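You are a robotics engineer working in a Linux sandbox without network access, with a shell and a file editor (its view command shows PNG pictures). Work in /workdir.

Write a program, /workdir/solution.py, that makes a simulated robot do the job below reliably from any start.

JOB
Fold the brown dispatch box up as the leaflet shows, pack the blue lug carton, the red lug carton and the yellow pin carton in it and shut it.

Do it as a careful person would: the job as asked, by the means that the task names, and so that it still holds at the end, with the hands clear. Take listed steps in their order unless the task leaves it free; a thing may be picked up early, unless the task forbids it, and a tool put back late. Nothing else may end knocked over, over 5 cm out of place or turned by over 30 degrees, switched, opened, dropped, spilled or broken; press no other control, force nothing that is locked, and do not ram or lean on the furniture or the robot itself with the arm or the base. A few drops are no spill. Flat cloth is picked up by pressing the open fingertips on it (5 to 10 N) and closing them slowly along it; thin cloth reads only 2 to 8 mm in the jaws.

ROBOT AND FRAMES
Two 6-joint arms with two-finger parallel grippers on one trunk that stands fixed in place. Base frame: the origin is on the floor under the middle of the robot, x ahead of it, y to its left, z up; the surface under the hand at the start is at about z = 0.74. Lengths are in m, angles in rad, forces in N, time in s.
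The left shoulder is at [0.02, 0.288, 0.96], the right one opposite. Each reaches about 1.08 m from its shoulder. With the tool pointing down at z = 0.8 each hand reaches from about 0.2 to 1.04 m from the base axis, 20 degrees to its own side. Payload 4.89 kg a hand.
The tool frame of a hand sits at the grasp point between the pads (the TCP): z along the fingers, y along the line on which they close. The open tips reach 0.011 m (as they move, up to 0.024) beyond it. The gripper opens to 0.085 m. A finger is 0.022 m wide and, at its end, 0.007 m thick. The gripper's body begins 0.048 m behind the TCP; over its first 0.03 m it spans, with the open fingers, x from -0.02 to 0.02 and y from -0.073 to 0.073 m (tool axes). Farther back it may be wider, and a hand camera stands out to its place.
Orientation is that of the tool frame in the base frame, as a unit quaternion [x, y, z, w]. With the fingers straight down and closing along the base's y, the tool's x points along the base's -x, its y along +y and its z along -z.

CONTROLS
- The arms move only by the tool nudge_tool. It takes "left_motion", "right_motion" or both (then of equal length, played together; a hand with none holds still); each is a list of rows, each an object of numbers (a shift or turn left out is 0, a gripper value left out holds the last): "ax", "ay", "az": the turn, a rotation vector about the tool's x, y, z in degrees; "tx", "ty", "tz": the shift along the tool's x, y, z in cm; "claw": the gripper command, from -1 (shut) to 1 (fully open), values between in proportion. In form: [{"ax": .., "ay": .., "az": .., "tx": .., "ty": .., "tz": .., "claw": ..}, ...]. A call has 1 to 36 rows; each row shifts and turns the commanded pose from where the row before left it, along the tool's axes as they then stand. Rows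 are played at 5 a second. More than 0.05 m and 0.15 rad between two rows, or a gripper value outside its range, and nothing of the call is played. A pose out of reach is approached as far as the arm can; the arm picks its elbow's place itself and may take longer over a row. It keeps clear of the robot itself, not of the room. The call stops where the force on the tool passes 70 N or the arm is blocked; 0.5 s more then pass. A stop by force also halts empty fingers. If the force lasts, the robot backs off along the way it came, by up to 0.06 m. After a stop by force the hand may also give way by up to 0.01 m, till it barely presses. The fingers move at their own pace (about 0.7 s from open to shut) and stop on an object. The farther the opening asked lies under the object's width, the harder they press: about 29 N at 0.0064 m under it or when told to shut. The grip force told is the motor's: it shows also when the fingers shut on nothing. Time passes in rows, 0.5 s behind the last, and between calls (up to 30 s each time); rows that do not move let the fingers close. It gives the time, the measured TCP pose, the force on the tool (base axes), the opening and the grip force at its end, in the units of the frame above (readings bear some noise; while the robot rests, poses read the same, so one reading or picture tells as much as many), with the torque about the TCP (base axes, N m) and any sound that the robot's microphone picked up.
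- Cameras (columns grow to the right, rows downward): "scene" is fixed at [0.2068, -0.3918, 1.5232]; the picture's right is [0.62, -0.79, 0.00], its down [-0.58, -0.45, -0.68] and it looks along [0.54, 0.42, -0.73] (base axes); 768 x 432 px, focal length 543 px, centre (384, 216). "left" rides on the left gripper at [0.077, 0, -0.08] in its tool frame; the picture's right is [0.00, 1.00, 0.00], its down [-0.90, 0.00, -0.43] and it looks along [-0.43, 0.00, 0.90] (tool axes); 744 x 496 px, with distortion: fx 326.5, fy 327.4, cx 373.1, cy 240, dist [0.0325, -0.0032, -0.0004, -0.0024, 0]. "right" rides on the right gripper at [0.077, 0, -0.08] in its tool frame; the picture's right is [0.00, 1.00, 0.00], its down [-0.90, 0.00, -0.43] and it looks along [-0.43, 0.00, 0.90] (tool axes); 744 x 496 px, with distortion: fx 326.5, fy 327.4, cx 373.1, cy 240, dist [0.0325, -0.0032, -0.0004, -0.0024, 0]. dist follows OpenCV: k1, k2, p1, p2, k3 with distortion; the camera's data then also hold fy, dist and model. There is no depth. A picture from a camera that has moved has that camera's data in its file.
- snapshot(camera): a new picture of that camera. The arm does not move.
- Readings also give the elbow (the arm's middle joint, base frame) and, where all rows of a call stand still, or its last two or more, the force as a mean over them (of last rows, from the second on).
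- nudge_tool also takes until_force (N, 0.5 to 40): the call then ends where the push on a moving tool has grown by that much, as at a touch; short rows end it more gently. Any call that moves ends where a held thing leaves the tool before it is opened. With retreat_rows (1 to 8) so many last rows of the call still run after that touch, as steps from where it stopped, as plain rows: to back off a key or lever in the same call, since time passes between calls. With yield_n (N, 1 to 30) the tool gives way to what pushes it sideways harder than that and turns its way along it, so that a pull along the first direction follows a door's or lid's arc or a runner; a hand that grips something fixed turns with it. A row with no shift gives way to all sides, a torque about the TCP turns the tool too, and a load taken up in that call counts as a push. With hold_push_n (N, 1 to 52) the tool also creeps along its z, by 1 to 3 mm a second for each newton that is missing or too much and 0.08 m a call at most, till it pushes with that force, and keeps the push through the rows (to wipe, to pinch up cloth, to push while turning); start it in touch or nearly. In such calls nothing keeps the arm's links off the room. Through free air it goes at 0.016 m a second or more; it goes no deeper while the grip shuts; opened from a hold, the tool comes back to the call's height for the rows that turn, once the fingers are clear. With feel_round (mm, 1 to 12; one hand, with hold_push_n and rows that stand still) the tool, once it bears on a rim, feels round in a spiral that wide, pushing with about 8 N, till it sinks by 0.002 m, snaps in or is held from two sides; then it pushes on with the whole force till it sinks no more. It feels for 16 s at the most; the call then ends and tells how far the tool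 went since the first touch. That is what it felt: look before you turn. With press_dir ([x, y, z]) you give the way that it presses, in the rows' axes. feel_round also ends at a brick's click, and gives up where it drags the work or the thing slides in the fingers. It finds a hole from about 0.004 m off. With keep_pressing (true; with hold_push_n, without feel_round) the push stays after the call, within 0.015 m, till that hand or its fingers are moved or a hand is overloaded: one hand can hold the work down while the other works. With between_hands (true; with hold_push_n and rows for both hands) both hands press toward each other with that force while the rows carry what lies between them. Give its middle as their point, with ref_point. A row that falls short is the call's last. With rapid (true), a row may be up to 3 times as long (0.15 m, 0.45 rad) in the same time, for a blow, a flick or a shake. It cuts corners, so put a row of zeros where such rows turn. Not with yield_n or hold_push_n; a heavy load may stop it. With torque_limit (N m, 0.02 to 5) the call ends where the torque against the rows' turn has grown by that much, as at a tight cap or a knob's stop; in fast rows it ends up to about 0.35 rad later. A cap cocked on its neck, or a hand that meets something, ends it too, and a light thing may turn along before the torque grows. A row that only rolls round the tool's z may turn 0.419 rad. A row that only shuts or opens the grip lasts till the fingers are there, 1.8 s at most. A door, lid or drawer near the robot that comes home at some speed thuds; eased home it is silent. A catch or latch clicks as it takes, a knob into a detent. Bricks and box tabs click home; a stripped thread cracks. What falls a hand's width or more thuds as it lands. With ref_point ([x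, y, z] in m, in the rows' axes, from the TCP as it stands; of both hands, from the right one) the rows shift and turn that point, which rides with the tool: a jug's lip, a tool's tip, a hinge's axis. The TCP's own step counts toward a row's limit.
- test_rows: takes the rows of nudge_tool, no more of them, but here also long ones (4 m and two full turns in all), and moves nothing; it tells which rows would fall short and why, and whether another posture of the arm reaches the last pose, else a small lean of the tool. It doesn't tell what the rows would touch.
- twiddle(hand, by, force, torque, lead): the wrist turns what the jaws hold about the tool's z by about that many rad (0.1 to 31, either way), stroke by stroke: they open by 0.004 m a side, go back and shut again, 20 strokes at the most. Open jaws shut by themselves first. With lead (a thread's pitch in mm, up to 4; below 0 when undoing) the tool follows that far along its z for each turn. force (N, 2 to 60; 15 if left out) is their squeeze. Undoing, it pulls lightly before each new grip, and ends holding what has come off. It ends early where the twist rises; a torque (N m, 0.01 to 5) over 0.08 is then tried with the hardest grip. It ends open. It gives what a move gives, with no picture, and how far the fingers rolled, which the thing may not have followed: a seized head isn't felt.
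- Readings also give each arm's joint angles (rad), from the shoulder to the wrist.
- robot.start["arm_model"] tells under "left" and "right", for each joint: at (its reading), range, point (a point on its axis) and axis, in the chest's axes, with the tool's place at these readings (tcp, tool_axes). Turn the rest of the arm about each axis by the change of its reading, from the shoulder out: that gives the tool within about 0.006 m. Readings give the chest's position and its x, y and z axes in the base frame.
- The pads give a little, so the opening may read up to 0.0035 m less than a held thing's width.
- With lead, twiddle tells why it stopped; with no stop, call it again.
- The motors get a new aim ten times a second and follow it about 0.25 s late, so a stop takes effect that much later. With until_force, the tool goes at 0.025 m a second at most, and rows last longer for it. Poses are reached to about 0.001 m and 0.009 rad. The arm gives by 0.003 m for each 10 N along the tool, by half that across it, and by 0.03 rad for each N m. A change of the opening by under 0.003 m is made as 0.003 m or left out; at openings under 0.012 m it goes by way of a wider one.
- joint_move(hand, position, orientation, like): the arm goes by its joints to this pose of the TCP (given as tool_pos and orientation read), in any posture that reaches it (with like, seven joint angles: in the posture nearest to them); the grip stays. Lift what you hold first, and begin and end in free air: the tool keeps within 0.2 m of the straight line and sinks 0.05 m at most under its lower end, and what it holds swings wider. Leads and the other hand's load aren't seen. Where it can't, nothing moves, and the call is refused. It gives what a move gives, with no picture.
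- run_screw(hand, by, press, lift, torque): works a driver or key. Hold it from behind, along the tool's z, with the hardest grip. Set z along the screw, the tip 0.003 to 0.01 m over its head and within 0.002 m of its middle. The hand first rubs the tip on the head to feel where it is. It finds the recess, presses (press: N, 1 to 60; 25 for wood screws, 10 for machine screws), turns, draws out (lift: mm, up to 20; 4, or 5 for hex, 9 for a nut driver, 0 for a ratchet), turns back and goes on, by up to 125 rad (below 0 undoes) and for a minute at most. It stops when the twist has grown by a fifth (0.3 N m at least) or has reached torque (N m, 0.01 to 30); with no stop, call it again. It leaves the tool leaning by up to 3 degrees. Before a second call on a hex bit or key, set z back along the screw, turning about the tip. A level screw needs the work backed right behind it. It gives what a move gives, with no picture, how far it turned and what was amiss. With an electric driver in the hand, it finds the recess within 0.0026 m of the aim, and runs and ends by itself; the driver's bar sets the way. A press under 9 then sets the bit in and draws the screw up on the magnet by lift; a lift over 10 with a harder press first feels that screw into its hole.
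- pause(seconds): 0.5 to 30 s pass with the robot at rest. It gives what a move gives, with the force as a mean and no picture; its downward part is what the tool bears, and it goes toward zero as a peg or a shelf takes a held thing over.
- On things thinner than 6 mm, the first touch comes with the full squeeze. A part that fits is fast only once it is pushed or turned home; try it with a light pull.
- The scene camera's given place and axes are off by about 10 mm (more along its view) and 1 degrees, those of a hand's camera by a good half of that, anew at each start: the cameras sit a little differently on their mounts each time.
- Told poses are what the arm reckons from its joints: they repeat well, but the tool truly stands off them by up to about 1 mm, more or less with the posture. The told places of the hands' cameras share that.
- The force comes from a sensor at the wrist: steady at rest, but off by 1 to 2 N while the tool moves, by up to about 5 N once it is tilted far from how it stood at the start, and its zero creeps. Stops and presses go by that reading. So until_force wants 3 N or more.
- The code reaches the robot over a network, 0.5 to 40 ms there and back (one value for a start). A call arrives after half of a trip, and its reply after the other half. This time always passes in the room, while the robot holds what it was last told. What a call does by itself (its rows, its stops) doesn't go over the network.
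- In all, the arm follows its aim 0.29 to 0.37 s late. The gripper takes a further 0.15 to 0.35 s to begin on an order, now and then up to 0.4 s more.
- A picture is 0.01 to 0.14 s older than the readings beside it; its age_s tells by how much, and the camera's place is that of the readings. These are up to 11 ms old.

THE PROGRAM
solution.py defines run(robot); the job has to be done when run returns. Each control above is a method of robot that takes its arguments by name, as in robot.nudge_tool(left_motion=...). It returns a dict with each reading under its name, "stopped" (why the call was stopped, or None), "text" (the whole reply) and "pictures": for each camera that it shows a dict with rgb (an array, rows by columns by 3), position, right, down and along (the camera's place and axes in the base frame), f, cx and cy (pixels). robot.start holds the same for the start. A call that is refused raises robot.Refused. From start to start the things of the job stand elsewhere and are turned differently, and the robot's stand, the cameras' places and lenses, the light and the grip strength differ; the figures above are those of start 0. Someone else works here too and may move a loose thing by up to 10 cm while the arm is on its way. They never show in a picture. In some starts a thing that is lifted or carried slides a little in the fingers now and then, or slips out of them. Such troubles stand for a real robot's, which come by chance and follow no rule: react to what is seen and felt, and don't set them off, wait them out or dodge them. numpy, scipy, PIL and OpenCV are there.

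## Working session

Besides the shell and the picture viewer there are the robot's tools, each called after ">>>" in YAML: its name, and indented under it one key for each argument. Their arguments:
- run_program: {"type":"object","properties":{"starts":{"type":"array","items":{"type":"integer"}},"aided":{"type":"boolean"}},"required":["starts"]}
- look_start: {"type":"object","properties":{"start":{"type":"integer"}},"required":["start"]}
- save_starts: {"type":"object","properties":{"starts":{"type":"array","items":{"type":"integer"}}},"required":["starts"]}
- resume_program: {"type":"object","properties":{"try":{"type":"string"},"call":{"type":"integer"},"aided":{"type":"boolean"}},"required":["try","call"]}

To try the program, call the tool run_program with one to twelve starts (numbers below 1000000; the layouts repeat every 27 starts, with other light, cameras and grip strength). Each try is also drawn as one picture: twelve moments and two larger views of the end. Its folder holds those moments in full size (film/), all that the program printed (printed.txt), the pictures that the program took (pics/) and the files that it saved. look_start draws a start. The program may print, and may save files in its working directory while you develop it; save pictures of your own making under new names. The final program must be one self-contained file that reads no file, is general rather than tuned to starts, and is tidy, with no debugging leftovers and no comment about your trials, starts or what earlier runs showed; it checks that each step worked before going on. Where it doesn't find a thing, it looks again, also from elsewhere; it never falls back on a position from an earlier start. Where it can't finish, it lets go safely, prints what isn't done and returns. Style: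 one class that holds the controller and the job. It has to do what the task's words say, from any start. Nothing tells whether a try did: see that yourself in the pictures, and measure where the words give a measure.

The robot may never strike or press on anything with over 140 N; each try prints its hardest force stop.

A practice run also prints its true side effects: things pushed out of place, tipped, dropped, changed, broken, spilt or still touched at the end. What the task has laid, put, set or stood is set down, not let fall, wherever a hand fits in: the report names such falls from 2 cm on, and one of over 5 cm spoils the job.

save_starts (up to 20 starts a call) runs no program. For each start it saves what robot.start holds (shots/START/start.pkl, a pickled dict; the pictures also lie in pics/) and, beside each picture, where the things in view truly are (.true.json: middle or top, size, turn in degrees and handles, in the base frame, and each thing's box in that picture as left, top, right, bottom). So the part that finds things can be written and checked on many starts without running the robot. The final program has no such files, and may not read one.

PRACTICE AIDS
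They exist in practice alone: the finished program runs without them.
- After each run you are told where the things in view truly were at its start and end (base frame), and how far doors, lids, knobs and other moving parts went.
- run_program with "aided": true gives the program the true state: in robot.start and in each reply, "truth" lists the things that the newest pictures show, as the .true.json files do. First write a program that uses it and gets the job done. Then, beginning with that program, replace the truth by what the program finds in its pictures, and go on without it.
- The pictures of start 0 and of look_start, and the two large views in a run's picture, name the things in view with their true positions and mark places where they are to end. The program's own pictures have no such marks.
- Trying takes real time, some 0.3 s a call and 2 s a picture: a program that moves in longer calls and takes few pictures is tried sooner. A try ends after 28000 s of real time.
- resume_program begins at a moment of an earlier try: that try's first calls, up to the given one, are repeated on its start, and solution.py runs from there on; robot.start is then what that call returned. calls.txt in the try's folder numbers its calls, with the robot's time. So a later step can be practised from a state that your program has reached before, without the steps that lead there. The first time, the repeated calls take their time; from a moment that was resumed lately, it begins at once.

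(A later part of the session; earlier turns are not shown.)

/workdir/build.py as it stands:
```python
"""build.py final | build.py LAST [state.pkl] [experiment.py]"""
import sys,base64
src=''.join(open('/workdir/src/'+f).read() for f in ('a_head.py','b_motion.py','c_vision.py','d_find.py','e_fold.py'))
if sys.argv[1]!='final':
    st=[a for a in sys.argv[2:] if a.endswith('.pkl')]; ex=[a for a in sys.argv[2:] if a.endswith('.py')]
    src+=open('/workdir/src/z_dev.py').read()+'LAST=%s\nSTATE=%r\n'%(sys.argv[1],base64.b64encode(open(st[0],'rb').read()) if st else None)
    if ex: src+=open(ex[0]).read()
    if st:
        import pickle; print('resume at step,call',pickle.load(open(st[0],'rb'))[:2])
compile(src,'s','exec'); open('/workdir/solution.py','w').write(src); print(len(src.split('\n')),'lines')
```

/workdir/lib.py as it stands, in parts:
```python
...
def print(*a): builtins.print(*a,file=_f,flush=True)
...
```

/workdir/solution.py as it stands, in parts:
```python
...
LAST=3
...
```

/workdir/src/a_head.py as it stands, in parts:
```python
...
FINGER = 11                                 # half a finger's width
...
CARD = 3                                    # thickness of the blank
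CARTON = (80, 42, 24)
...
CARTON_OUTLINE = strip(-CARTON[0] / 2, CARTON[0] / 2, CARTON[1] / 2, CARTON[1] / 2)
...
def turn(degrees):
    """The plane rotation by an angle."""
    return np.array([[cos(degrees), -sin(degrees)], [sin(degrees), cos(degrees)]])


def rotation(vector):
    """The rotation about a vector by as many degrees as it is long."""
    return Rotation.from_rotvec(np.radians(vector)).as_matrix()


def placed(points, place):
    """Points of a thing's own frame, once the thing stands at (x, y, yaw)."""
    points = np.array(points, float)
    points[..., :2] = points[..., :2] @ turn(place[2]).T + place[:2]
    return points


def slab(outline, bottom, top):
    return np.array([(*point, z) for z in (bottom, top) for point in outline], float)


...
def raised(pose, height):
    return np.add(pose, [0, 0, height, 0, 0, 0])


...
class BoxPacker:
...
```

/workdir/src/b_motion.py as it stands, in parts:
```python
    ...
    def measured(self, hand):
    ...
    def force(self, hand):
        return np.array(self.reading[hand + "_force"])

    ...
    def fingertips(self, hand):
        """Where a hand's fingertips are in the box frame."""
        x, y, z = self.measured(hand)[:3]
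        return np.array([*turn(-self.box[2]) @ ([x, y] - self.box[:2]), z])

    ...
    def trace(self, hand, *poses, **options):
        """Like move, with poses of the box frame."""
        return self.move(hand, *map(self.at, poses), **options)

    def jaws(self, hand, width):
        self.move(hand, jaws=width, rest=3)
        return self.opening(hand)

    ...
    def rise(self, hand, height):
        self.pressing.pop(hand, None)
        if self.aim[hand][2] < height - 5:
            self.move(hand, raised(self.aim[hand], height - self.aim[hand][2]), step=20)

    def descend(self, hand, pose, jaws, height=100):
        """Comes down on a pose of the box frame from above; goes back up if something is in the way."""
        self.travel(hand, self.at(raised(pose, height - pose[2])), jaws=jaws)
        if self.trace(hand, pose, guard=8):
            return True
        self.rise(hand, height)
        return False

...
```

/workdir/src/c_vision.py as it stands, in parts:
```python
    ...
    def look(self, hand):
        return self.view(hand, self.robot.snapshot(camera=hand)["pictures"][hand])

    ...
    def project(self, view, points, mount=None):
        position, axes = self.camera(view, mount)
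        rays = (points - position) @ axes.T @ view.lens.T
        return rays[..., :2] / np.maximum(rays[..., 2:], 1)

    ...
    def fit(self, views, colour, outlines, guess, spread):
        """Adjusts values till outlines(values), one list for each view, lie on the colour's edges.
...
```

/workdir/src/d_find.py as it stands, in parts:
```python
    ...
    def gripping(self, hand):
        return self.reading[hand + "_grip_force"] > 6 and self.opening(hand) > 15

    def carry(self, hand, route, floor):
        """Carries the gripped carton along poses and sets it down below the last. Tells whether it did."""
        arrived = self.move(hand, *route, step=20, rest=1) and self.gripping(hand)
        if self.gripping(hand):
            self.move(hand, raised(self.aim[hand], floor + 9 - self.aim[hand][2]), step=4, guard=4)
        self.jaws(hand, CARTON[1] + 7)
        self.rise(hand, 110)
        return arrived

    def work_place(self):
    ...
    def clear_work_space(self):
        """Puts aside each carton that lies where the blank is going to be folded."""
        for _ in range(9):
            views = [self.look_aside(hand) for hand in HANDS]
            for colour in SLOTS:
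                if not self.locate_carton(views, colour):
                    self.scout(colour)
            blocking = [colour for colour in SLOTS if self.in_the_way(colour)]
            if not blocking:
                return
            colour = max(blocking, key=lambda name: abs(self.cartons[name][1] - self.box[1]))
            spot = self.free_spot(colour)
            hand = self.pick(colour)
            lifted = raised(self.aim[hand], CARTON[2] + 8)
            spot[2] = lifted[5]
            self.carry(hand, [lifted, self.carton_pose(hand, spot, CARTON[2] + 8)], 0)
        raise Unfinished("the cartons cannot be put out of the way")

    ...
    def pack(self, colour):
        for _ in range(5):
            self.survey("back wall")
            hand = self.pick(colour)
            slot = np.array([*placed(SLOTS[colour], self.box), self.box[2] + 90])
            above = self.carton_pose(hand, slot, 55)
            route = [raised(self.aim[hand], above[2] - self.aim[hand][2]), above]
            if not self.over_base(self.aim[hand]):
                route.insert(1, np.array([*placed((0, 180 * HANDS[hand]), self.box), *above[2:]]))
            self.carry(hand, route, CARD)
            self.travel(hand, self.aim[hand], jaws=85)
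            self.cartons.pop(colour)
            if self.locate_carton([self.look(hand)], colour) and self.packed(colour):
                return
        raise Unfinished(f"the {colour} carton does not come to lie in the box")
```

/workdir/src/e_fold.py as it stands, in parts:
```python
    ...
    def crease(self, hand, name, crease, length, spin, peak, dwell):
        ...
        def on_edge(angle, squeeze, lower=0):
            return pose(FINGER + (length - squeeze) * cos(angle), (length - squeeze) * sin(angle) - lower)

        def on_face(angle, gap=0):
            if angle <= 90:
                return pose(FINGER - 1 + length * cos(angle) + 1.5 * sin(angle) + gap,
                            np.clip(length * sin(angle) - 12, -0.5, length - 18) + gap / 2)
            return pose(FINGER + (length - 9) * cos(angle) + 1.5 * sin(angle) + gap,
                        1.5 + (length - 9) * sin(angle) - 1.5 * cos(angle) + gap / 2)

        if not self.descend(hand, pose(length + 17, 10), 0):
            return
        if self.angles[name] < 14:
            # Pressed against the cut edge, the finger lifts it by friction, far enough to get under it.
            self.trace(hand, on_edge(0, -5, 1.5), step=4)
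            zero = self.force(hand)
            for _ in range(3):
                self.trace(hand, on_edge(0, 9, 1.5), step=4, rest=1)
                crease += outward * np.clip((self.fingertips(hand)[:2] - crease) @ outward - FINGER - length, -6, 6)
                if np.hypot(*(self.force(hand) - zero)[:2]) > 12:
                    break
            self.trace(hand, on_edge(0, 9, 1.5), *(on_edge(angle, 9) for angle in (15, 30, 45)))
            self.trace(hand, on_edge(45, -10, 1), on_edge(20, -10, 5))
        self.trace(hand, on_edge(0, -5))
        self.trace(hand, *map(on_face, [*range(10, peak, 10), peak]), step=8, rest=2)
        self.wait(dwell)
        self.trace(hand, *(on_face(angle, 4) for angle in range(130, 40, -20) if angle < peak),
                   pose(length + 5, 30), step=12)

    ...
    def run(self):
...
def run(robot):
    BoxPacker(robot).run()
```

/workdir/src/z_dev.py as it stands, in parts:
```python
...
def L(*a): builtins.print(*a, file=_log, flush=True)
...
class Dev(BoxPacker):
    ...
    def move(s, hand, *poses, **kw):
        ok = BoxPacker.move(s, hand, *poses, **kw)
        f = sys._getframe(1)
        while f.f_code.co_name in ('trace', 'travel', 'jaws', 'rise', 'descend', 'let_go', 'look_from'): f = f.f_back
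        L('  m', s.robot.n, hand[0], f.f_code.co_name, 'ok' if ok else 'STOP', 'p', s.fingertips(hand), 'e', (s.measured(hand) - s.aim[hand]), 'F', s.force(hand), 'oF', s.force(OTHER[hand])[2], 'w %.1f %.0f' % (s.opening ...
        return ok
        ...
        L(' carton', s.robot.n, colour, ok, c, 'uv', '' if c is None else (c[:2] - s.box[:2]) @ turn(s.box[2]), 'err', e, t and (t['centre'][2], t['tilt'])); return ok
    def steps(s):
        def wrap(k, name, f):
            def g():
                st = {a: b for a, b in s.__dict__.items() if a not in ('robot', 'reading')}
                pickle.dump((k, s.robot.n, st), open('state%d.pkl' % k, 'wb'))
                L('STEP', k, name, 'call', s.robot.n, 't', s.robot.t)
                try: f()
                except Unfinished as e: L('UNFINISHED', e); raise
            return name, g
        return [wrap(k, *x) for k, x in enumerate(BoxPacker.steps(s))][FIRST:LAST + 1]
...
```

>>> resume_program:
  try: "034_start10"
  call: 88
  aided: true

```text
start 10: the program ran to its end; ended at 220 s after 60 calls; force stops 0; side effects: none; picture: runs/035_start10/film.png
truly, at the start (base frame, m): brown dispatch box middle [0.732, 0.013, 0.741], turned -75.0 degrees; blue lug carton middle [0.753, -0.189, 0.752], turned -100.0 degrees; brown dispatch box inside top [0.734, 0.013, 0.743], turned -75.0 degrees; red lug carton middle [0.909, -0.132, 0.752], turned 166.0 degrees; yellow pin carton middle [0.807, 0.341, 0.752], turned -91.0 degrees; brown dispatch box right front ear middle [0.667, -0.128, 0.741], turned to -0.0 degrees (shut 90.0, open 0.0); brown dispatch box right side middle [0.763, -0.102, 0.741], turned to 0.0 degrees (shut 90.0, open 0.0); brown dispatch box left side middle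 [0.702, 0.128, 0.741], turned to 0.0 degrees (shut 90.0, open 0.0); brown dispatch box left front ear middle [0.606, 0.103, 0.741], turned to -0.0 degrees (shut 90.0, open 0.0); brown dispatch box left back ear middle [0.795, 0.152, 0.741], turned to 0.0 degrees (shut 90.0, open 0.0); brown dispatch box right back ear middle [0.856, -0.077, 0.741], turned to 0.0 degrees (shut 90.0, open 0.0); brown dispatch box wall top middle [0.614, -0.018, 0.741], turned to -0.0 degrees (shut 90.0, open 0.0); brown dispatch box inner wall middle [0.589, -0.025, 0.741], turned to -0.0 degrees (shut 90.0, open 0.0); brown dispatch box front wall middle [0.639, -0.012, 0.741], turned to -0.0 degrees (shut 90.0, open 0.0); brown dispatch box left lid wing middle [0.889, 0.167, 0.741], turned to 0.0 degrees (shut 90.0, open 0.0); brown dispatch box back wall middle [0.826, 0.038, 0.741], turned to -0.0 degrees (shut 90.0, open 0.0)
truly, at the end (base frame, m): brown dispatch box middle [0.733, 0.013, 0.742], turned -75.0 degrees; blue lug carton middle [0.772, -0.244, 0.752], turned -96.0 degrees; brown dispatch box inside top [0.735, 0.013, 0.743], turned -75.0 degrees; yellow pin carton middle [0.807, 0.341, 0.752], turned -91.0 degrees; brown dispatch box right side middle [0.763, -0.102, 0.744], turned to 7.3 degrees (shut 90.0, open 0.0); brown dispatch box left side middle [0.703, 0.128, 0.744], turned to 5.5 degrees (shut 90.0, open 0.0); brown dispatch box right back ear middle [0.856, -0.078, 0.744], turned to 0.0 degrees (shut 90.0, open 0.0); brown dispatch box left back ear middle [0.796, 0.152, 0.744], turned to 0.0 degrees (shut 90.0, open 0.0); brown dispatch box right front ear middle [0.667, -0.127, 0.744], turned to 0.0 degrees (shut 90.0, open 0.0); brown dispatch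 box left front ear middle [0.607, 0.102, 0.744], turned to 0.0 degrees (shut 90.0, open 0.0); brown dispatch box back wall middle [0.827, 0.037, 0.742], turned to 0.0 degrees (shut 90.0, open 0.0); brown dispatch box front wall middle [0.639, -0.012, 0.742], turned to 0.0 degrees (shut 90.0, open 0.0); brown dispatch box left lid wing middle [0.89, 0.167, 0.742], turned to 0.0 degrees (shut 90.0, open 0.0); brown dispatch box right lid wing middle [0.946, -0.044, 0.742], turned to 0.0 degrees (shut 90.0, open 0.0); brown dispatch box wall top middle [0.614, -0.019, 0.742], turned to -0.0 degrees (shut 90.0, open 0.0); brown dispatch box inner wall middle [0.59, -0.025, 0.741], turned to -0.0 degrees (shut 90.0, open 0.0)
truly, parts that move: brown dispatch box right front ear turns from 90 (shut) to 0 (open) degrees: -0 at the start, -0 to -0 on the way, 0 at the end; brown dispatch box right side turns from 90 (shut) to 0 (open) degrees: 0 at the start, 0 to 26.7 on the way, 7.3 at the end; brown dispatch box left side turns from 90 (shut) to 0 (open) degrees: 0 at the start, 0 to 23.1 on the way, 5.5 at the end; brown dispatch box left front ear turns from 90 (shut) to 0 (open) degrees: -0 at the start, -0 to -0 on the way, 0 at the end; brown dispatch box left back ear turns from 90 (shut) to 0 (open) degrees: 0 at the start, 0 to 0 on the way, 0 at the end; brown dispatch box right back ear turns from 90 (shut) to 0 (open) degrees: 0 at the start, 0 to 0 on the way, 0 at the end; brown dispatch box wall top turns from 90 (shut) to 0 (open) degrees: -0 at the start, -0 to -0 on the way, -0 at the end; brown dispatch box inner wall turns from 90 (shut) to 0 (open) degrees: -0 at the start, -0 to -0 on the way, -0 at the end
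```

```bash
cd /workdir; W=170 ./lg 035 'experiment'
```

```text
== 035_start10
  m 100 l experiment ok p [ -0.2 158.5 100.2] e [-0.2 -0.1  0.2 -0.3 -0.2 -0.1] F [ 0.7  0.1 -0.8] oF 33.2 w 0.0 25 
  m 101 l experiment ok p [ -0.8 158.5   9.7] e [-0.8 -0.2 -0.3  0.2  0.  -0.1] F [-0.3  0.3 -0.4] oF 33.5 w 0.0 25 
  m 102 l experiment ok p [ -0.1 157.1   0.1] e [-0.  -0.4  1.6  0.2  0.  -0.1] F [-0.7  1.1  2.2] oF 32.8 w 0.0 25 
  m 103 l experiment ok p [ -0.3 152.    0.4] e [-2.5  8.1  1.9  0.6 -1.1  0. ] F [-8.7 21.8  6.6] oF 32.4 w 0.0 24 
  m 104 l experiment ok p [ -0.3 151.9   0.4] e [-2.4  8.   0.9  0.7 -1.1  0. ] F [-8.9 21.9  6.2] oF 32.6 w 0.0 24 
  m 105 l experiment ok p [ -0.2 151.8   0.4] e [-2.3  7.9 -0.1  0.7 -1.1  0. ] F [-8.2 21.7  4.1] oF 32.3 w 0.0 24 
  m 106 l experiment ok p [ -0.  151.6   0.4] e [-2.1  7.9 -0.9  0.7 -1.1  0. ] F [-7.5 21.6  2.1] oF 32.4 w 0.0 24 
  m 107 l experiment ok p [  0.  151.6   0.4] e [-2.   7.9 -2.1  0.7 -1.3  0. ] F [-6.8 21.4  0.3] oF 32.6 w 0.0 24 
  m 108 l experiment ok p [  0.1 151.2   2.3] e [-1.9  7.7 -1.5  0.6 -1.2  0. ] F [-4.3 21.7 -1.1] oF 32.9 w 0.0 24 LS=3
  m 109 l experiment ok p [  0.1 150.9   4.2] e [-1.9  7.6 -1.4  0.6 -1.2  0. ] F [-5.  22.  -1.4] oF 32.7 w 0.0 24 LS=5
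  m 110 l experiment ok p [ -0.  150.7   6.1] e [-2.1  7.7 -1.4  0.6 -1.2  0. ] F [-5.3 21.6 -1.6] oF 32.4 w 0.0 24 LS=8
  m 111 l experiment ok p [ -0.  150.1   8.2] e [-2.   7.7 -1.7  0.6 -1.2  0. ] F [-4.8 20.6 -0.8] oF 32.6 w 0.0 24 LS=11
  m 112 l experiment ok p [  0.2 149.5  11.9] e [-2.   8.4 -1.6  0.7 -1.4  0. ] F [-5.9 22.5  0.3] oF 32.5 w 0.0 24 LS=15
  m 113 l experiment ok p [  0.3 147.1  17.9] e [-1.8  8.2 -0.1  0.6 -1.2  0. ] F [-8.  22.7  4. ] oF 32.4 w 0.0 24 LS=23
  m 114 l experiment ok p [ -0.2 155.   27.3] e [-0.1 -0.2 -0.2  0.2  0.  -0.1] F [-0.6 -0.4 -0.8] oF 32.6 w 0.0 25 LS=6
  m 128 r experiment ok p [  -0.7 -158.3   99.4] e [-0.8  0.  -0.6  0.3  0.   0.1] F [-1.2 -0.1  0.1] oF 32.9 w 0.0 27 LS=6
  m 129 r experiment ok p [   0.2 -158.9   10.2] e [ 0.3 -0.3  0.2 -0.4  0.3  0.1] F [-1.  -0.5  0. ] oF 33.0 w 0.0 27 LS=6
  m 130 r experiment ok p [   1.3 -158.2    0.1] e [ 1.4 -0.3  1.6 -0.4  0.2  0.1] F [-0.4 -0.1  2.2] oF 32.6 w 0.0 27 LS=6
  m 131 r experiment ok p [   0.8 -152.7    0.3] e [ 3.1 -8.7  1.8 -0.5  1.2 -0. ] F [  3.4 -19.8   3.2] oF 32.8 w 0.0 24 LS=6
  m 132 r experiment ok p [   0.8 -152.6    0.3] e [ 3.1 -8.6  0.8 -0.5  1.2 -0.2] F [  4.5 -19.7   0.6] oF 33.1 w 0.0 24 LS=6
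  m 133 r experiment ok p [   0.8 -152.5    0.5] e [ 3.1 -8.5  0.  -0.6  1.3 -0.2] F [  4.9 -19.7  -0.7] oF 33.3 w 0.0 24 LS=6
  m 134 r experiment ok p [   0.9 -152.4    0.5] e [ 3.1 -8.5 -0.7 -0.6  1.3 -0.2] F [  5.2 -19.3  -0.7] oF 33.0 w 0.0 24 LS=6
  m 135 r experiment ok p [   0.9 -152.3    2.8] e [ 3.1 -8.4  0.3 -0.6  1.3 -0.2] F [  4.4 -19.8  -1.2] oF 33.2 w 0.0 24 LS=6 RS=3
  m 136 r experiment ok p [   1.  -152.2    3.9] e [ 3.2 -8.3  0.1 -0.6  1.3 -0.2] F [  4.8 -19.6  -0.8] oF 33.0 w 0.0 24 LS=6 RS=5
  m 137 r experiment ok p [   1.2 -151.8    4.9] e [ 3.4 -8.2 -0.7 -0.6  1.3 -0.2] F [  5.  -19.6  -1.1] oF 33.0 w 0.0 24 LS=6 RS=6
  m 138 r experiment ok p [   1.1 -151.4    7.3] e [ 3.3 -8.1 -0.2 -0.6  1.3 -0.2] F [  4.9 -19.   -1.2] oF 32.8 w 0.0 24 LS=6 RS=9
  m 139 r experiment ok p [   1.3 -151.1    9.9] e [ 3.5 -8.4 -0.  -0.6  1.3 -0.2] F [  4.1 -19.   -0.9] oF 33.3 w 0.0 24 LS=6 RS=12
  m 140 r experiment ok p [   1.1 -149.9   13.7] e [ 3.3 -8.5  0.2 -0.6  1.3 -0.2] F [  4.9 -20.4   0.4] oF 33.1 w 0.0 23 LS=6 RS=17
  m 141 r experiment ok p [   1.2 -147.2   20.6] e [ 3.3 -8.   2.6 -0.6  1.2 -0.2] F [  4.2 -19.1   3.6] oF 32.8 w 0.0 24 LS=6 RS=27
  m 142 r experiment ok p [   0.3 -155.6   27.9] e [ 0.4 -0.3  0.4 -0.3  0.2 -0. ] F [-1.  -0.2 -0.2] oF 32.9 w 0.0 28 LS=6 RS=7
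```

```bash
cd /workdir; python3 - <<'EOF'
s=open('src/e_fold.py').read()
i=s.index("        if not self.descend(hand, pose(length + 17, 10), 0):"); j=s.index("        self.trace(hand, on_edge(0, -5))\n")
s=s[:i]+'''        if not self.descend(hand, pose(length + 17, 10), 0):
            return
        for _ in range(3 if self.angles[name] < 14 else 0):
            # Pressed against the cut edge, the finger lifts it by friction, far enough to get under it.
            self.trace(hand, on_edge(0, -5, 1.5), step=4)
            zero = self.force(hand)
            self.trace(hand, on_edge(0, 9, 1.5), step=3, rest=1)
            crease += outward * np.clip((self.fingertips(hand)[:2] - crease) @ outward - FINGER - length, -6, 6)
            self.trace(hand, on_edge(0, 9, 1.5), on_edge(10, 9), step=1)
            self.trace(hand, *(on_edge(angle, 9) for angle in (20, 30, 45)), step=3, rest=1)
            lifted = np.hypot(*(self.force(hand) - zero)[:2]) > 6
            self.trace(hand, on_edge(45, -10, 1), on_edge(20, -10, 5))
            if lifted:
                break
'''+s[j:]
open('src/e_fold.py','w').write(s)
s=open('src/d_find.py').read()
s=s.replace('''    def carry(self, hand, route, floor):
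        """Carries the gripped carton along poses and sets it down below the last. Tells whether it did."""
        arrived = self.move(hand, *route, step=20, rest=1) and self.gripping(hand)
        if self.gripping(hand):
            self.move(hand, raised(self.aim[hand], floor + 9 - self.aim[hand][2]), step=4, guard=4)
        self.jaws(hand, CARTON[1] + 7)
        self.rise(hand, 110)
        return arrived
''','''    def slide_in_hand(self, hand, colour):
        """How far the gripped carton has slid lengthwise and sunk from its right place in the fingers."""
        view, pose = self.look(hand), self.measured(hand)
        solid = slab(CARTON_OUTLINE, -12, CARTON[2] - 12) + [12, 0, 0]

        def outlines(values):
            corners = solid @ rotation([0, values[2], 0]).T + [values[0], values[3], pose[2] - values[1]]
            return [[self.project(view, placed(corners, pose[[0, 1, 5]]))]]

        support, values = max((self.fit([view], colour, outlines, [slide, 0, 0, 0], [15, 8, 15, 1])[::-1]
                               for slide in (0, -14, 14)), key=lambda result: result[0])
        return values, support

    def carry(self, hand, colour, route, floor):
        """Carries the gripped carton along poses and sets it down below the last."""
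        if self.move(hand, *route, step=20, rest=2) and self.gripping(hand):
            self.slide_in_hand(hand, colour)
        if self.gripping(hand):
            self.move(hand, raised(self.aim[hand], floor + 9 - self.aim[hand][2]), step=4, guard=4)
        self.jaws(hand, CARTON[1] + 7)
        self.rise(hand, 110)
''')
s=s.replace("self.carry(hand, [lifted","self.carry(hand, colour, [lifted").replace("self.carry(hand, route, CARD)","self.carry(hand, colour, route, CARD)")
open('src/d_find.py','w').write(s)
s=open('src/z_dev.py').read()
s=s.replace("    def steps(s):","""    def slide_in_hand(s, hand, colour):
        r = BoxPacker.slide_in_hand(s, hand, colour); t = s.robot.T.get(colour); p = s.measured(hand)
        L(' inhand', s.robot.n, colour, r, t and ('true', (np.array(t['centre'][:2]) * 1000 - p[:2]) @ turn(p[5]) - [12, 0], round(p[2] - (t['centre'][2] * 1000 - 740), 1), t['tilt'])); return r
    def steps(s):""")
s=s.replace("    d.run()\n","    if LAST < 11: globals()['print'] = lambda *a: builtins.print('(development run, first steps only)', *[x for x in a if 'shut.' not in x])\n    d.run()\n")
open('src/z_dev.py','w').write(s)
EOF
python3 build.py 11
```

```text
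1113 lines
```

>>> run_program:
  starts: [3,20,10]
  aided: true

```text
start 3: the program crashed; ended at 891 s after 424 calls; force stops 0; side effects: none; picture: runs/036_start3/film.png
truly, at the start (base frame, m): brown dispatch box middle [0.712, -0.073, 0.741], turned -90.0 degrees; blue lug carton middle [0.682, -0.273, 0.752], turned 37.0 degrees; brown dispatch box inside top [0.713, -0.073, 0.743], turned -90.0 degrees; red lug carton middle [0.811, -0.304, 0.752], turned 52.0 degrees; yellow pin carton middle [0.78, 0.176, 0.752], turned -3.0 degrees; brown dispatch box right front ear middle [0.613, -0.193, 0.741], turned to -0.0 degrees (shut 90.0, open 0.0); brown dispatch box right side middle [0.713, -0.193, 0.741], turned to 0.0 degrees (shut 90.0, open 0.0); brown dispatch box left front ear middle [0.612, 0.045, 0.741], turned to -0.0 degrees (shut 90.0, open 0.0); brown dispatch box right back ear middle [0.809, -0.192, 0.741], turned to 0.0 degrees (shut 90.0, open 0.0); brown dispatch box left side middle [0.711, 0.046, 0.741], turned to 0.0 degrees (shut 90.0, open 0.0); brown dispatch box front wall middle [0.615, -0.074, 0.741], turned to -0.0 degrees (shut 90.0, open 0.0); brown dispatch box wall top middle [0.589, -0.074, 0.741], turned to -0.0 degrees (shut 90.0, open 0.0); brown dispatch box inner wall middle [0.564, -0.075, 0.741], turned to -0.0 degrees (shut 90.0, open 0.0); brown dispatch box left back ear middle [0.807, 0.046, 0.741], turned to 0.0 degrees (shut 90.0, open 0.0); brown dispatch box right lid wing middle [0.904, -0.181, 0.741], turned to 0.0 degrees (shut 90.0, open 0.0); brown dispatch box back wall middle [0.808, -0.073, 0.741], turned to -0.0 degrees (shut 90.0, open 0.0)
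truly, at the end (base frame, m): brown dispatch box middle [0.651, -0.035, 0.741], turned -90.0 degrees; blue lug carton middle [0.685, -0.034, 0.755], turned 0.0 degrees; brown dispatch box inside top [0.652, -0.035, 0.743], turned -90.0 degrees; red lug carton middle [0.627, -0.077, 0.755], turned 0.0 degrees; yellow pin carton middle [0.628, 0.008, 0.755], turned 0.0 degrees; brown dispatch box right lid wing middle [0.806, -0.126, 0.827], turned to 93.4 degrees (shut 90.0, open 0.0); brown dispatch box left lid wing middle [0.806, 0.056, 0.827], turned to 92.0 degrees (shut 90.0, open 0.0); brown dispatch box lid flap middle [0.87, -0.035, 0.873], turned to 47.8 degrees (shut 90.0, open 0.0); brown dispatch box right back ear middle [0.721, -0.106, 0.763], turned to 90.0 degrees (shut 90.0, open 0.0); brown dispatch box left back ear middle [0.721, 0.035, 0.763], turned to 90.0 degrees (shut 90.0, open 0.0); brown dispatch box right side middle [0.651, -0.131, 0.764], turned to 91.6 degrees (shut 90.0, open 0.0); brown dispatch box left side middle [0.65, 0.061, 0.764], turned to 91.0 degrees (shut 90.0, open 0.0); yellow cloth middle [0.969, -0.602, 0.758], its own corners [[0.902, -0.536, 0.741], [0.866, -0.621, 0.761], [1.069, -0.631, 0.743], [1.004, -0.5, 0.741]], 34% lying open; brown dispatch box lid middle [0.814, -0.035, 0.812], turned to -0.2 degrees (shut 90.0, open 0.0); brown dispatch box back wall middle [0.742, -0.035, 0.756], turned to 38.3 degrees (shut 90.0, open 0.0)
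truly, parts that move: brown dispatch box right front ear turns from 90 (shut) to 0 (open) degrees: -0 at the start, -66.8 to 152.6 on the way, 89.6 at the end; brown dispatch box right side turns from 90 (shut) to 0 (open) degrees: 0 at the start, 0 to 157 on the way, 91.6 at the end; brown dispatch box left front ear turns from 90 (shut) to 0 (open) degrees: -0 at the start, -63.1 to 152.7 on the way, 89.6 at the end; brown dispatch box right back ear turns from 90 (shut) to 0 (open) degrees: 0 at the start, -66.7 to 152.9 on the way, 90 at the end; brown dispatch box left side turns from 90 (shut) to 0 (open) degrees: 0 at the start, 0 to 155.8 on the way, 91 at the end; brown dispatch box front wall turns from 90 (shut) to 0 (open) degrees: -0 at the start, -0 to 90.8 on the way, 89.4 at the end; brown dispatch box wall top turns from 90 (shut) to 0 (open) degrees: -0 at the start, -0 to 99 on the way, 86.9 at the end; brown dispatch box inner wall turns from 90 (shut) to 0 (open) degrees: -0 at the start, -0 to 108.8 on the way, 92.2 at the end
Traceback (most recent call last):
  File "solution.py", line 1107, in run
    d.run()
    ~~~~~^^
  File "solution.py", line 1020, in run
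    step()
    ~~~~^^
  File "solution.py", line 1095, in g
    try: f()
         ~^^
  File "solution.py", line 1005, in <lambda>
    *((f"packing the {colour} carton", lambda colour=colour: self.pack(colour)) for colour in SLOTS),
                                                             ~~~~~~~~~^^^^^^^^
  File "solution.py", line 687, in pack
    hand = self.pick(colour)
  File "solution.py", line 580, in pick
    self.scout(colour)
    ~~~~~~~~~~^^^^^^^^
  File "solution.py", line 562, in scout
    if self.locate_carton([self.look_aside(hand, u, v)], colour):
       ~~~~~~~~~~~~~~~~~~^^^^^^^^^^^^^^^^^^^^^^^^^^^^^^^^^^^^^^^
  File "solution.py", line 1085, in locate_carton
    L(' carton', s.robot.n, colour, ok, c, 'uv', '' if c is None else (c[:2] - s.box[:2]) @ turn(s.box[2]), 'err', e, t and (t['centre'][2], t['tilt'])); return ok
                                                                                                                                             ~^^^^^^^^
KeyError: 'tilt'

start 20: the program ran to its end; ended at 595 s after 270 calls; force stops 0; side effects: none; picture: runs/036_start20/film.png
truly, at the start (base frame, m): brown dispatch box middle [0.575, -0.178, 0.741], turned -94.0 degrees; blue lug carton middle [0.574, -0.388, 0.752], turned 43.0 degrees; brown dispatch box inside top [0.576, -0.179, 0.743], turned -94.0 degrees; red lug carton middle [0.687, -0.363, 0.752], turned -51.0 degrees; yellow pin carton middle [0.652, 0.124, 0.752], turned -89.0 degrees; brown dispatch box left side middle [0.583, -0.06, 0.741], turned to 0.0 degrees (shut 90.0, open 0.0); brown dispatch box left front ear middle [0.484, -0.053, 0.741], turned to -0.0 degrees (shut 90.0, open 0.0); brown dispatch box left back ear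 middle [0.679, -0.067, 0.741], turned to 0.0 degrees (shut 90.0, open 0.0); brown dispatch box right front ear middle [0.467, -0.29, 0.741], turned to -0.0 degrees (shut 90.0, open 0.0); brown dispatch box right side middle [0.566, -0.297, 0.741], turned to 0.0 degrees (shut 90.0, open 0.0); brown dispatch box right back ear middle [0.662, -0.304, 0.741], turned to 0.0 degrees (shut 90.0, open 0.0); brown dispatch box front wall middle [0.478, -0.172, 0.741], turned to -0.0 degrees (shut 90.0, open 0.0); brown dispatch box wall top middle [0.452, -0.17, 0.741], turned to -0.0 degrees (shut 90.0, open 0.0); brown dispatch box left lid wing middle [0.773, -0.083, 0.741], turned to 0.0 degrees (shut 90.0, open 0.0); brown dispatch box inner wall middle [0.427, -0.168, 0.741], turned to -0.0 degrees (shut 90.0, open 0.0); brown dispatch box back wall middle [0.671, -0.185, 0.741], turned to -0.0 degrees (shut 90.0, open 0.0)
truly, at the end (base frame, m): brown dispatch box middle [0.593, -0.038, 0.742], turned -89.0 degrees; blue lug carton middle [0.572, -0.409, 0.752], turned 43.0 degrees; brown dispatch box inside top [0.595, -0.038, 0.743], turned -89.0 degrees; red lug carton middle [0.674, -0.424, 0.752], turned -51.0 degrees; yellow pin carton middle [0.65, 0.192, 0.752], turned -89.0 degrees; brown dispatch box left back ear middle [0.663, 0.034, 0.764], turned to 90.2 degrees (shut 90.0, open 0.0); brown dispatch box left side middle [0.592, 0.058, 0.764], turned to 90.0 degrees (shut 90.0, open 0.0); brown dispatch box left front ear middle [0.522, 0.029, 0.764], turned to 88.9 degrees (shut 90.0, open 0.0); brown dispatch box inner wall middle [0.445, -0.04, 0.742], turned to -0.3 degrees (shut 90.0, open 0.0); brown dispatch box right back ear middle [0.665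, -0.108, 0.763], turned to 89.6 degrees (shut 90.0, open 0.0); brown dispatch box wall top middle [0.471, -0.039, 0.742], turned to -0.1 degrees (shut 90.0, open 0.0); brown dispatch box back wall middle [0.69, -0.037, 0.742], turned to 0.0 degrees (shut 90.0, open 0.0); brown dispatch box right side middle [0.594, -0.134, 0.764], turned to 91.1 degrees (shut 90.0, open 0.0); brown dispatch box right front ear middle [0.523, -0.106, 0.763], turned to 88.6 degrees (shut 90.0, open 0.0); brown dispatch box front wall middle [0.497, -0.039, 0.742], turned to 0.2 degrees (shut 90.0, open 0.0); brown dispatch box lid middle [0.782, -0.036, 0.742], turned to -0.0 degrees (shut 90.0, open 0.0)
truly, parts that move: brown dispatch box left side turns from 90 (shut) to 0 (open) degrees: 0 at the start, 0 to 157.4 on the way, 90 at the end; brown dispatch box left front ear turns from 90 (shut) to 0 (open) degrees: -0 at the start, -68 to 152.6 on the way, 88.9 at the end; brown dispatch box left back ear turns from 90 (shut) to 0 (open) degrees: 0 at the start, -68 to 153.6 on the way, 90.2 at the end; brown dispatch box right front ear turns from 90 (shut) to 0 (open) degrees: -0 at the start, -67.3 to 152.6 on the way, 88.6 at the end; brown dispatch box right side turns from 90 (shut) to 0 (open) degrees: 0 at the start, 0 to 157.1 on the way, 91.1 at the end; brown dispatch box right back ear turns from 90 (shut) to 0 (open) degrees: 0 at the start, -67.2 to 153.1 on the way, 89.6 at the end; brown dispatch box front wall turns from 90 (shut) to 0 (open) degrees: -0 at the start, -0 to 0.2 on the way, 0.2 at the end; brown dispatch box wall top turns from 90 (shut) to 0 (open) degrees: -0 at the start, -0.1 to -0 on the way, -0.1 at the end
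Stopped: the right hand cannot get to its place. Not done: rolling and locking the front wall; raising the back wall; folding the wings and the flap; packing the blue carton; packing the red carton; packing the yellow carton; shutting the lid.

start 10: the program ran to its end; ended at 885 s after 407 calls; force stops 0; side effects: none; picture: runs/036_start10/film.png
truly, at the start (base frame, m): brown dispatch box middle [0.732, 0.013, 0.741], turned -75.0 degrees; blue lug carton middle [0.753, -0.189, 0.752], turned -100.0 degrees; brown dispatch box inside top [0.734, 0.013, 0.743], turned -75.0 degrees; red lug carton middle [0.909, -0.132, 0.752], turned 166.0 degrees; yellow pin carton middle [0.807, 0.341, 0.752], turned -91.0 degrees; brown dispatch box right front ear middle [0.667, -0.128, 0.741], turned to -0.0 degrees (shut 90.0, open 0.0); brown dispatch box right side middle [0.763, -0.102, 0.741], turned to 0.0 degrees (shut 90.0, open 0.0); brown dispatch box left side middle [0.702, 0.128, 0.741], turned to 0.0 degrees (shut 90.0, open 0.0); brown dispatch box left front ear middle [0.606, 0.103, 0.741], turned to -0.0 degrees (shut 90.0, open 0.0); brown dispatch box left back ear middle [0.795, 0.152, 0.741], turned to 0.0 degrees (shut 90.0, open 0.0); brown dispatch box right back ear middle [0.856, -0.077, 0.741], turned to 0.0 degrees (shut 90.0, open 0.0); brown dispatch box wall top middle [0.614, -0.018, 0.741], turned to -0.0 degrees (shut 90.0, open 0.0); brown dispatch box inner wall middle [0.589, -0.025, 0.741], turned to -0.0 degrees (shut 90.0, open 0.0); brown dispatch box front wall middle [0.639, -0.012, 0.741], turned to -0.0 degrees (shut 90.0, open 0.0); brown dispatch box left lid wing middle [0.889, 0.167, 0.741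], turned to 0.0 degrees (shut 90.0, open 0.0); brown dispatch box back wall middle [0.826, 0.038, 0.741], turned to -0.0 degrees (shut 90.0, open 0.0)
truly, at the end (base frame, m): brown dispatch box middle [0.701, 0.017, 0.741], turned -90.0 degrees; blue lug carton middle [0.737, 0.017, 0.755], turned 0.0 degrees; brown dispatch box inside top [0.702, 0.017, 0.743], turned -90.0 degrees; red lug carton middle [0.679, -0.026, 0.755], turned -180.0 degrees; yellow pin carton middle [0.807, 0.341, 0.752], turned -91.0 degrees; brown dispatch box left lid wing middle [0.856, 0.109, 0.827], turned to 92.6 degrees (shut 90.0, open 0.0); brown dispatch box right lid wing middle [0.858, -0.073, 0.827], turned to 92.3 degrees (shut 90.0, open 0.0); yellow cloth middle [1.019, -0.452, 0.758], its own corners [[0.952, -0.386, 0.741], [0.916, -0.471, 0.761], [1.119, -0.481, 0.743], [1.054, -0.35, 0.741]], 34% lying open; brown dispatch box lid flap middle [0.921, 0.018, 0.872], turned to 47.7 degrees (shut 90.0, open 0.0); brown dispatch box right back ear middle [0.772, -0.053, 0.763], turned to 90.0 degrees (shut 90.0, open 0.0); brown dispatch box left back ear middle [0.771, 0.088, 0.764], turned to 90.0 degrees (shut 90.0, open 0.0); brown dispatch box right side middle [0.701, -0.079, 0.764], turned to 91.3 degrees (shut 90.0, open 0.0); brown dispatch box left side middle [0.7, 0.113, 0.764], turned to 90.6 degrees (shut 90.0, open 0.0); brown dispatch box lid middle [0.865, 0.018, 0.811], turned to -0.4 degrees (shut 90.0, open 0.0); brown dispatch box back wall middle [0.793, 0.017, 0.755], turned to 38.0 degrees (shut 90.0, open 0.0); box leaflet middle [1.219, 0.142, 0.873], turned -84.0 degrees
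truly, parts that move: brown dispatch box right front ear turns from 90 (shut) to 0 (open) degrees: -0 at the start, -61.7 to 152.7 on the way, 89.6 at the end; brown dispatch box right side turns from 90 (shut) to 0 (open) degrees: 0 at the start, 0 to 155.4 on the way, 91.3 at the end; brown dispatch box left side turns from 90 (shut) to 0 (open) degrees: 0 at the start, 0 to 156 on the way, 90.6 at the end; brown dispatch box left front ear turns from 90 (shut) to 0 (open) degrees: -0 at the start, -63.7 to 153.8 on the way, 89.6 at the end; brown dispatch box left back ear turns from 90 (shut) to 0 (open) degrees: 0 at the start, -63.6 to 153 on the way, 90 at the end; brown dispatch box right back ear turns from 90 (shut) to 0 (open) degrees: 0 at the start, -61.7 to 152.7 on the way, 90 at the end; brown dispatch box wall top turns from 90 (shut) to 0 (open) degrees: -0 at the start, -0 to 99 on the way, 83.8 at the end; brown dispatch box inner wall turns from 90 (shut) to 0 (open) degrees: -0 at the start, -0 to 108.6 on the way, 95.2 at the end
Stopped: the red carton is nowhere to be seen. Not done: packing the red carton; packing the yellow carton; shutting the lid.
```

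```bash
cd /workdir; W=200 ./lg 036 '^( box| inhand|STEP|UNF|END)|>>' | grep -v "touch" | sed 's/ .[BF]E=[-0-9]*//g'
```

```text
== 036_start10
STEP 0 finding the blank call 0 t 0.0
STEP 1 making room call 36 t 66.3
 inhand 51 blue (array([ 0.7,  2.6, -0.6, -0.5]), np.float64(1.0)) ('true', array([-0.7, -0.3]), np.float64(-0.2), 0)
 inhand 72 red (array([ 1.8,  2.6, -0.4,  0.1]), np.float64(1.0)) ('true', array([ 1. , -0.6]), np.float64(0.0), 0)
STEP 2 folding up the sides call 80 t 125.3
 box 84 2 True [0.98] [732.   13.1  14.7]  err [-0.   0.1 -0.3] {} | 
 box 92 1 True [0.98] [732.1  13.   14.8]  err [ 0.1  0.  -0.2] {} | 
 box 109 2 True [0.96] [732.5  12.1  14.5]  err [-0.5  0.1 -0.5] {'LS': 95, 'LFE': -34, 'LBE': -35} | LS=93
 box 116 1 True [0.98] [732.5  12.1  14.5]  err [-0.5  0.1 -0.5] {} | LS=93
 box 133 2 True [0.96] [732.9  13.2  14.7]  err [-0.1  0.2 -0.3] {'RS': 95, 'RFE': -35, 'RBE': -35} | LS=93 RS=93
STEP 3 bringing the blank to the table's edge call 133 t 244.9
 box 144 2 True [0.96] [735.5  10.2  -0. ]  err [-0.5  0.2 -0. ] {} | LS=93 RS=90
STEP 4 folding in the ears call 144 t 265.8
 box 150 1 True [0.96] [735.5  10.1   0. ]  err [-0.5  0.1  0. ] {} | LS=93 RS=90
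 box 172 2 True [0.97] [735.7  11.3  -0.2]  err [-0.3  0.3 -0.2] {} | LS=91 RS=90
 box 177 1 True [0.97] [736.1  11.5  -0.3]  err [ 0.1  0.5 -0.3] {} | LS=91 RS=90
 box 199 2 True [0.96] [736.1  10.8  -0.2]  err [ 0.1  0.8 -0.2] {} | LS=91 RS=91
STEP 5 rolling and locking the front wall call 199 t 451.4
 box 205 1 True [0.96] [736.3  11.   -0.3]  err [ 0.3  1.  -0.3] {} | LS=91 RS=91
    >> 231 ['heard: click, click']
 box 238 2 True [0.96] [737.6  10.8  -0.1]  err [-0.4  0.8 -0.1] {'FW': 90, 'WT': 76} | FW=89 IW=95 LS=91 RS=91 WT=84
STEP 6 raising the back wall call 238 t 541.8
 box 256 2 True [0.96] [737.4  11.7  -0.2]  err [-0.6  0.7 -0.2] {'BW': 41} | IW=95 LS=91 RS=91 RW=2 WT=84
STEP 7 folding the wings and the flap call 256 t 585.5
 box 267 2 True [0.94] [568.5  12.1   0.3] LIDDOWN errlid [-0.5 -0.3] {'BW': 41} | BW=41 FW=89 IW=95 LS=91 RS=91 WT=84
 box 274 1 True [1.0] [568.9  11.    0.5] LIDDOWN errlid [-0.1 -1. ] {} | BW=41 FW=89 IW=95 LS=91 RW=1 WT=84
 box 291 2 True [0.94] [568.9  11.9   0.3] LIDDOWN errlid [-0.1  0.6] {'LW': 95} | BW=41 FW=89 IW=95 LS=91 LW=93 RS=91 WT=84
 box 298 1 True [0.97] [569.   12.9   0.1] LIDDOWN errlid [0.  1.1] {} | BW=41 FW=89 IW=95 LW=93 RS=91 WT=84
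 box 315 2 True [0.92] [568.7  12.4   0.2] LIDDOWN errlid [-0.3  0.9] {'RW': 96} | BW=41 FW=89 IW=95 LS=91 LW=93 RS=91 WT=84
 box 322 1 True [0.97] [569.1  12.8   0.1] LIDDOWN errlid [0.1 1. ] {} | BW=41 FW=89 LW=93 RS=91 RW=92 WT=84
 box 339 2 True [0.98] [565.8  15.3  -0.8] LIDDOWN errlid [-1.2 -0.3] {'FLAP': 46} | BW=40 FW=89 IW=95 LS=91 RS=91 RW=92 WT=84
 box 350 2 True [0.94] [699.7  17.    0.2]  err [-1.3  0.   0.2] {'BW': 38} | IW=95 LS=91 LW=93 RS=91 RW=92 WT=84
STEP 8 packing the blue carton call 350 t 803.5
 box 352 2 True [0.95] [699.8  17.    0.2]  err [-1.2  0.   0.2] {'BW': 38} | IW=95 LS=91 LW=93 RS=91 RW=92 WT=84
 inhand 366 blue (array([ 1.5,  2.3, -1. ,  0.4]), np.float64(1.0)) ('true', array([0.5, 0.2]), np.float64(-0.7), 1)
STEP 9 packing the red carton call 371 t 838.1
 box 374 2 True [0.94] [699.6  17.3   0.2]  err [-1.4  0.3  0.2] {'BW': 38} | IW=95 LS=91 LW=93 RS=91 RW=92 WT=84
 inhand 381 red (array([ 1. ,  2.2, -1. ,  0.4]), np.float64(1.0)) ('true', array([-0.2, -0.2]), np.float64(-0.5), 0)
 box 389 2 True [0.94] [699.8  17.1   0.2]  err [-1.2  0.1  0.2] {'BW': 38} | IW=95 LS=91 LW=93 RS=91 RW=92 WT=84
UNFINISHED the red carton is nowhere to be seen
END 407 t 884.7 BW=38 FLAP=48 LS=91 LW=93 RS=91 RW=92
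== 036_start20
STEP 0 finding the blank call 0 t 0.0
STEP 1 making room call 36 t 66.7
 inhand 51 yellow (array([0.4, 1.2, 0.4, 0.8]), np.float64(1.0)) ('true', array([-0.2,  0.3]), np.float64(-0.4), 0)
 inhand 70 blue (array([ 0.9,  2.1, -0.5,  1.7]), np.float64(1.0)) ('true', array([-1.5, -0.1]), np.float64(-0.1), 0)
 inhand 91 red (array([ 1.2,  2.9, -0.2,  1.1]), np.float64(1.0)) ('true', array([-0.7,  0.2]), np.float64(-0.5), 0)
STEP 2 folding up the sides call 99 t 149.9
 box 103 2 True [0.97] [ 574.3 -177.3   -3.9]  err [-0.7  0.7  0.1] {} | 
 box 109 1 True [0.98] [ 574.2 -177.2   -3.9]  err [-0.8  0.8  0.1] {} | 
 box 126 2 True [0.96] [ 574.8 -178.3   -4.1]  err [-0.2  0.7 -0.1] {'LS': 95, 'LFE': -38, 'LBE': -38} | LS=94
 box 133 1 True [0.97] [ 574.8 -178.3   -4.1]  err [-0.2  0.7 -0.1] {} | LS=94
 box 150 2 True [0.95] [ 575. -177.   -4.]  err [0. 1. 0.] {'RS': 96, 'RFE': -39, 'RBE': -39} | LS=94 RS=94
STEP 3 bringing the blank to the table's edge call 150 t 267.7
 box 161 2 True [0.96] [585.5 -38.5  -0.1]  err [-0.5  1.5 -0.1] {} | LS=94 RS=90
STEP 4 folding in the ears call 161 t 292.3
 box 166 1 True [0.95] [585.6 -38.8   0. ]  err [-0.4  1.2  0. ] {} | LS=94 RS=90
 box 188 2 True [0.97] [586.  -37.6   0.2]  err [-1.   1.4  0.2] {} | LS=90 RS=90
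 box 193 1 True [0.97] [586.  -37.4   0.1]  err [-1.   1.6  0.1] {} | LS=90 RS=90
 box 215 2 True [0.97] [585.7 -36.9  -0.1]  err [-0.3  1.1 -0.1] {} | LS=90 RS=91
STEP 5 rolling and locking the front wall call 215 t 477.6
 box 221 1 True [0.96] [585.7 -36.8  -0.2]  err [-0.3  1.2 -0.2] {} | LS=90 RS=91
    >> 223 ["right hand out of reach, approached as far as the arm can: row 1 (row 1: the arm would meet the robot's body; short by 0"]
 box 257 2 True [0.85] [592.8 -36.6   0.6]  err [-0.2  1.4 -0.4] {'FW': 0, 'WT': 58} | LS=90 RS=91
 box 263 1 True [0.87] [593.  -36.5   0.6]  err [-0.   1.5 -0.4] {} | LS=90 RS=91
    >> 264 ["right hand out of reach, approached as far as the arm can: row 15 (row 15: the arm would meet the robot's body; short by"]
UNFINISHED the right hand cannot get to its place
END 270 t 595.1 LS=90 RS=91
== 036_start3
STEP 0 finding the blank call 0 t 0.0
STEP 1 making room call 36 t 65.7
 inhand 51 red (array([ 1. ,  2.1, -0.1,  1.9]), np.float64(1.0)) ('true', array([ 0.3, -0.5]), np.float64(0.2), 0)
 inhand 72 blue (array([ 1.5,  2.8, -0.6,  1.6]), np.float64(1.0)) ('true', array([ 0.7, -0.8]), np.float64(0.1), 0)
STEP 2 folding up the sides call 80 t 120.1
 box 84 2 True [0.98] [710.9 -73.9   0.5]  err [-1.1 -0.9  0.5] {} | 
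 box 91 1 True [0.98] [710.7 -73.8   0.6]  err [-1.3 -0.8  0.6] {} | 
 box 108 2 True [0.97] [711.6 -74.8   0.3]  err [-1.4 -0.8  0.3] {'LS': 94, 'LFE': -35, 'LBE': -35} | LS=93
 box 115 1 True [0.98] [711.5 -75.    0.2]  err [-1.5 -1.   0.2] {} | LS=93
 box 132 2 True [0.97] [711.6 -73.4   0.4]  err [-1.4 -0.4  0.4] {'RS': 96, 'RFE': -38, 'RBE': -38} | LS=93 RS=94
STEP 3 bringing the blank to the table's edge call 132 t 237.3
 box 143 2 True [0.97] [683.6 -39.5   0.3]  err [-1.4  0.5  0.3] {} | LS=93 RS=90
STEP 4 folding in the ears call 143 t 258.2
 box 148 1 True [0.97] [683.5 -40.    0.4]  err [-1.5  0.   0.4] {} | LS=93 RS=90
 box 170 2 True [0.97] [683.8 -39.2   1. ]  err [-1.2 -0.2 -0. ] {} | LS=90 RS=90
 box 175 1 True [0.95] [684.  -39.    0.8]  err [-1.  -0.  -0.2] {} | LS=90 RS=90
 box 197 2 True [0.96] [683.5 -40.    0.6]  err [-0.5 -0.  -0.4] {} | LS=90 RS=91
STEP 5 rolling and locking the front wall call 197 t 440.9
 box 203 1 True [0.96] [683.7 -39.8   0.6]  err [-0.3  0.2 -0.4] {} | LS=90 RS=91
    >> 229 ['heard: click, click']
 box 236 2 True [0.97] [684.2 -40.1   0.5]  err [-0.8 -0.1 -0.5] {'FW': 89, 'WT': 79} | FW=89 IW=92 LS=92 RS=92 WT=87
STEP 6 raising the back wall call 236 t 526.8
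 box 254 2 True [0.93] [683.3 -39.6   0.2]  err [-0.7  0.4  0.2] {'BW': 42} | IW=92 LS=91 RS=92 RW=2 WT=87
STEP 7 folding the wings and the flap call 254 t 570.1
 box 265 2 True [0.94] [541.9 -38.9   0.6] LIDDOWN errlid [-1.1  0.3] {'BW': 41} | BW=41 FW=89 IW=92 LS=91 RS=92 WT=87
 box 272 1 True [1.0] [541.7 -40.3   0.9] LIDDOWN errlid [-1.3 -0.5] {} | BW=41 FW=89 IW=92 LS=91 RW=1 WT=87
 box 289 2 True [0.94] [542.2 -38.5   0.3] LIDDOWN errlid [-0.8  0.2] {'LW': 94} | BW=41 FW=89 IW=92 LS=91 LW=92 RS=92 WT=87
 box 296 1 True [1.0] [542.8 -38.4   0.2] LIDDOWN errlid [-0.2  0.1] {} | BW=41 FW=89 IW=92 LW=92 RS=92 WT=87
 box 313 2 True [0.94] [542.2 -38.8   0.3] LIDDOWN errlid [-0.8 -0.1] {'RW': 97} | BW=41 FW=89 IW=92 LS=91 RS=92 RW=93 WT=87
 box 320 1 True [1.0] [542.5 -38.    0.2] LIDDOWN errlid [-0.5  0.3] {} | BW=41 FW=89 LW=92 RS=92 RW=93 WT=87
 box 337 2 True [0.93] [538.9 -35.1  -0.9] LIDDOWN errlid [-1.1  0. ] {'FLAP': 46} | BW=40 FW=89 IW=92 LS=91 RS=92 RW=93 WT=87
 box 348 2 True [0.93] [648.9 -35.1  -0.1]  err [-2.1 -0.1 -0.1] {'BW': 38} | IW=92 LS=91 LW=92 RS=92 RW=93 WT=87
STEP 8 packing the blue carton call 348 t 784.9
 box 350 2 True [0.93] [649.  -35.1  -0.1]  err [-2.  -0.1 -0.1] {'BW': 38} | IW=92 LS=91 LW=92 RS=92 RW=93 WT=87
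 inhand 357 blue (array([ 0.7,  3.4, -1.1,  1.4]), np.float64(1.0)) ('true', array([-0.6,  0.1]), np.float64(0.6), 0)
STEP 9 packing the red carton call 362 t 806.6
 box 365 2 True [0.93] [649.1 -35.1  -0.1]  err [-1.9 -0.1 -0.1] {'BW': 38} | IW=92 LS=91 LW=92 RS=92 RW=93 WT=87
    >> 371 ['stopped in row 13 (right hand): the held thing left the tool; the commanded pose is now the measured one']
 box 378 2 True [0.93] [649.  -35.2  -0.1]  err [-2.  -0.2 -0.1] {'BW': 38} | IW=92 LS=91 LW=92 RS=92 RW=93 WT=87
 inhand 385 red (array([ 0.3,  2.6, -0.7,  1.8]), np.float64(1.0)) ('true', array([-0., -0.]), np.float64(1.0), 0)
STEP 10 packing the yellow carton call 390 t 846.1
 box 393 2 True [0.93] [649.2 -35.1  -0.1]  err [-1.8 -0.1 -0.1] {'BW': 38} | IW=92 LS=91 LW=92 RS=92 RW=93 WT=87
 inhand 400 yellow (array([ 0.2,  0.3,  1.1, -1.1]), np.float64(0.9537037037037037)) ('true', array([-0.5,  0.3]), np.float64(0.2), 0)
 box 408 2 True [0.94] [649.3 -35.2  -0.1]  err [-1.7 -0.2 -0.1] {'BW': 38} | IW=92 LS=91 LW=92 RS=92 RW=93 WT=87
```

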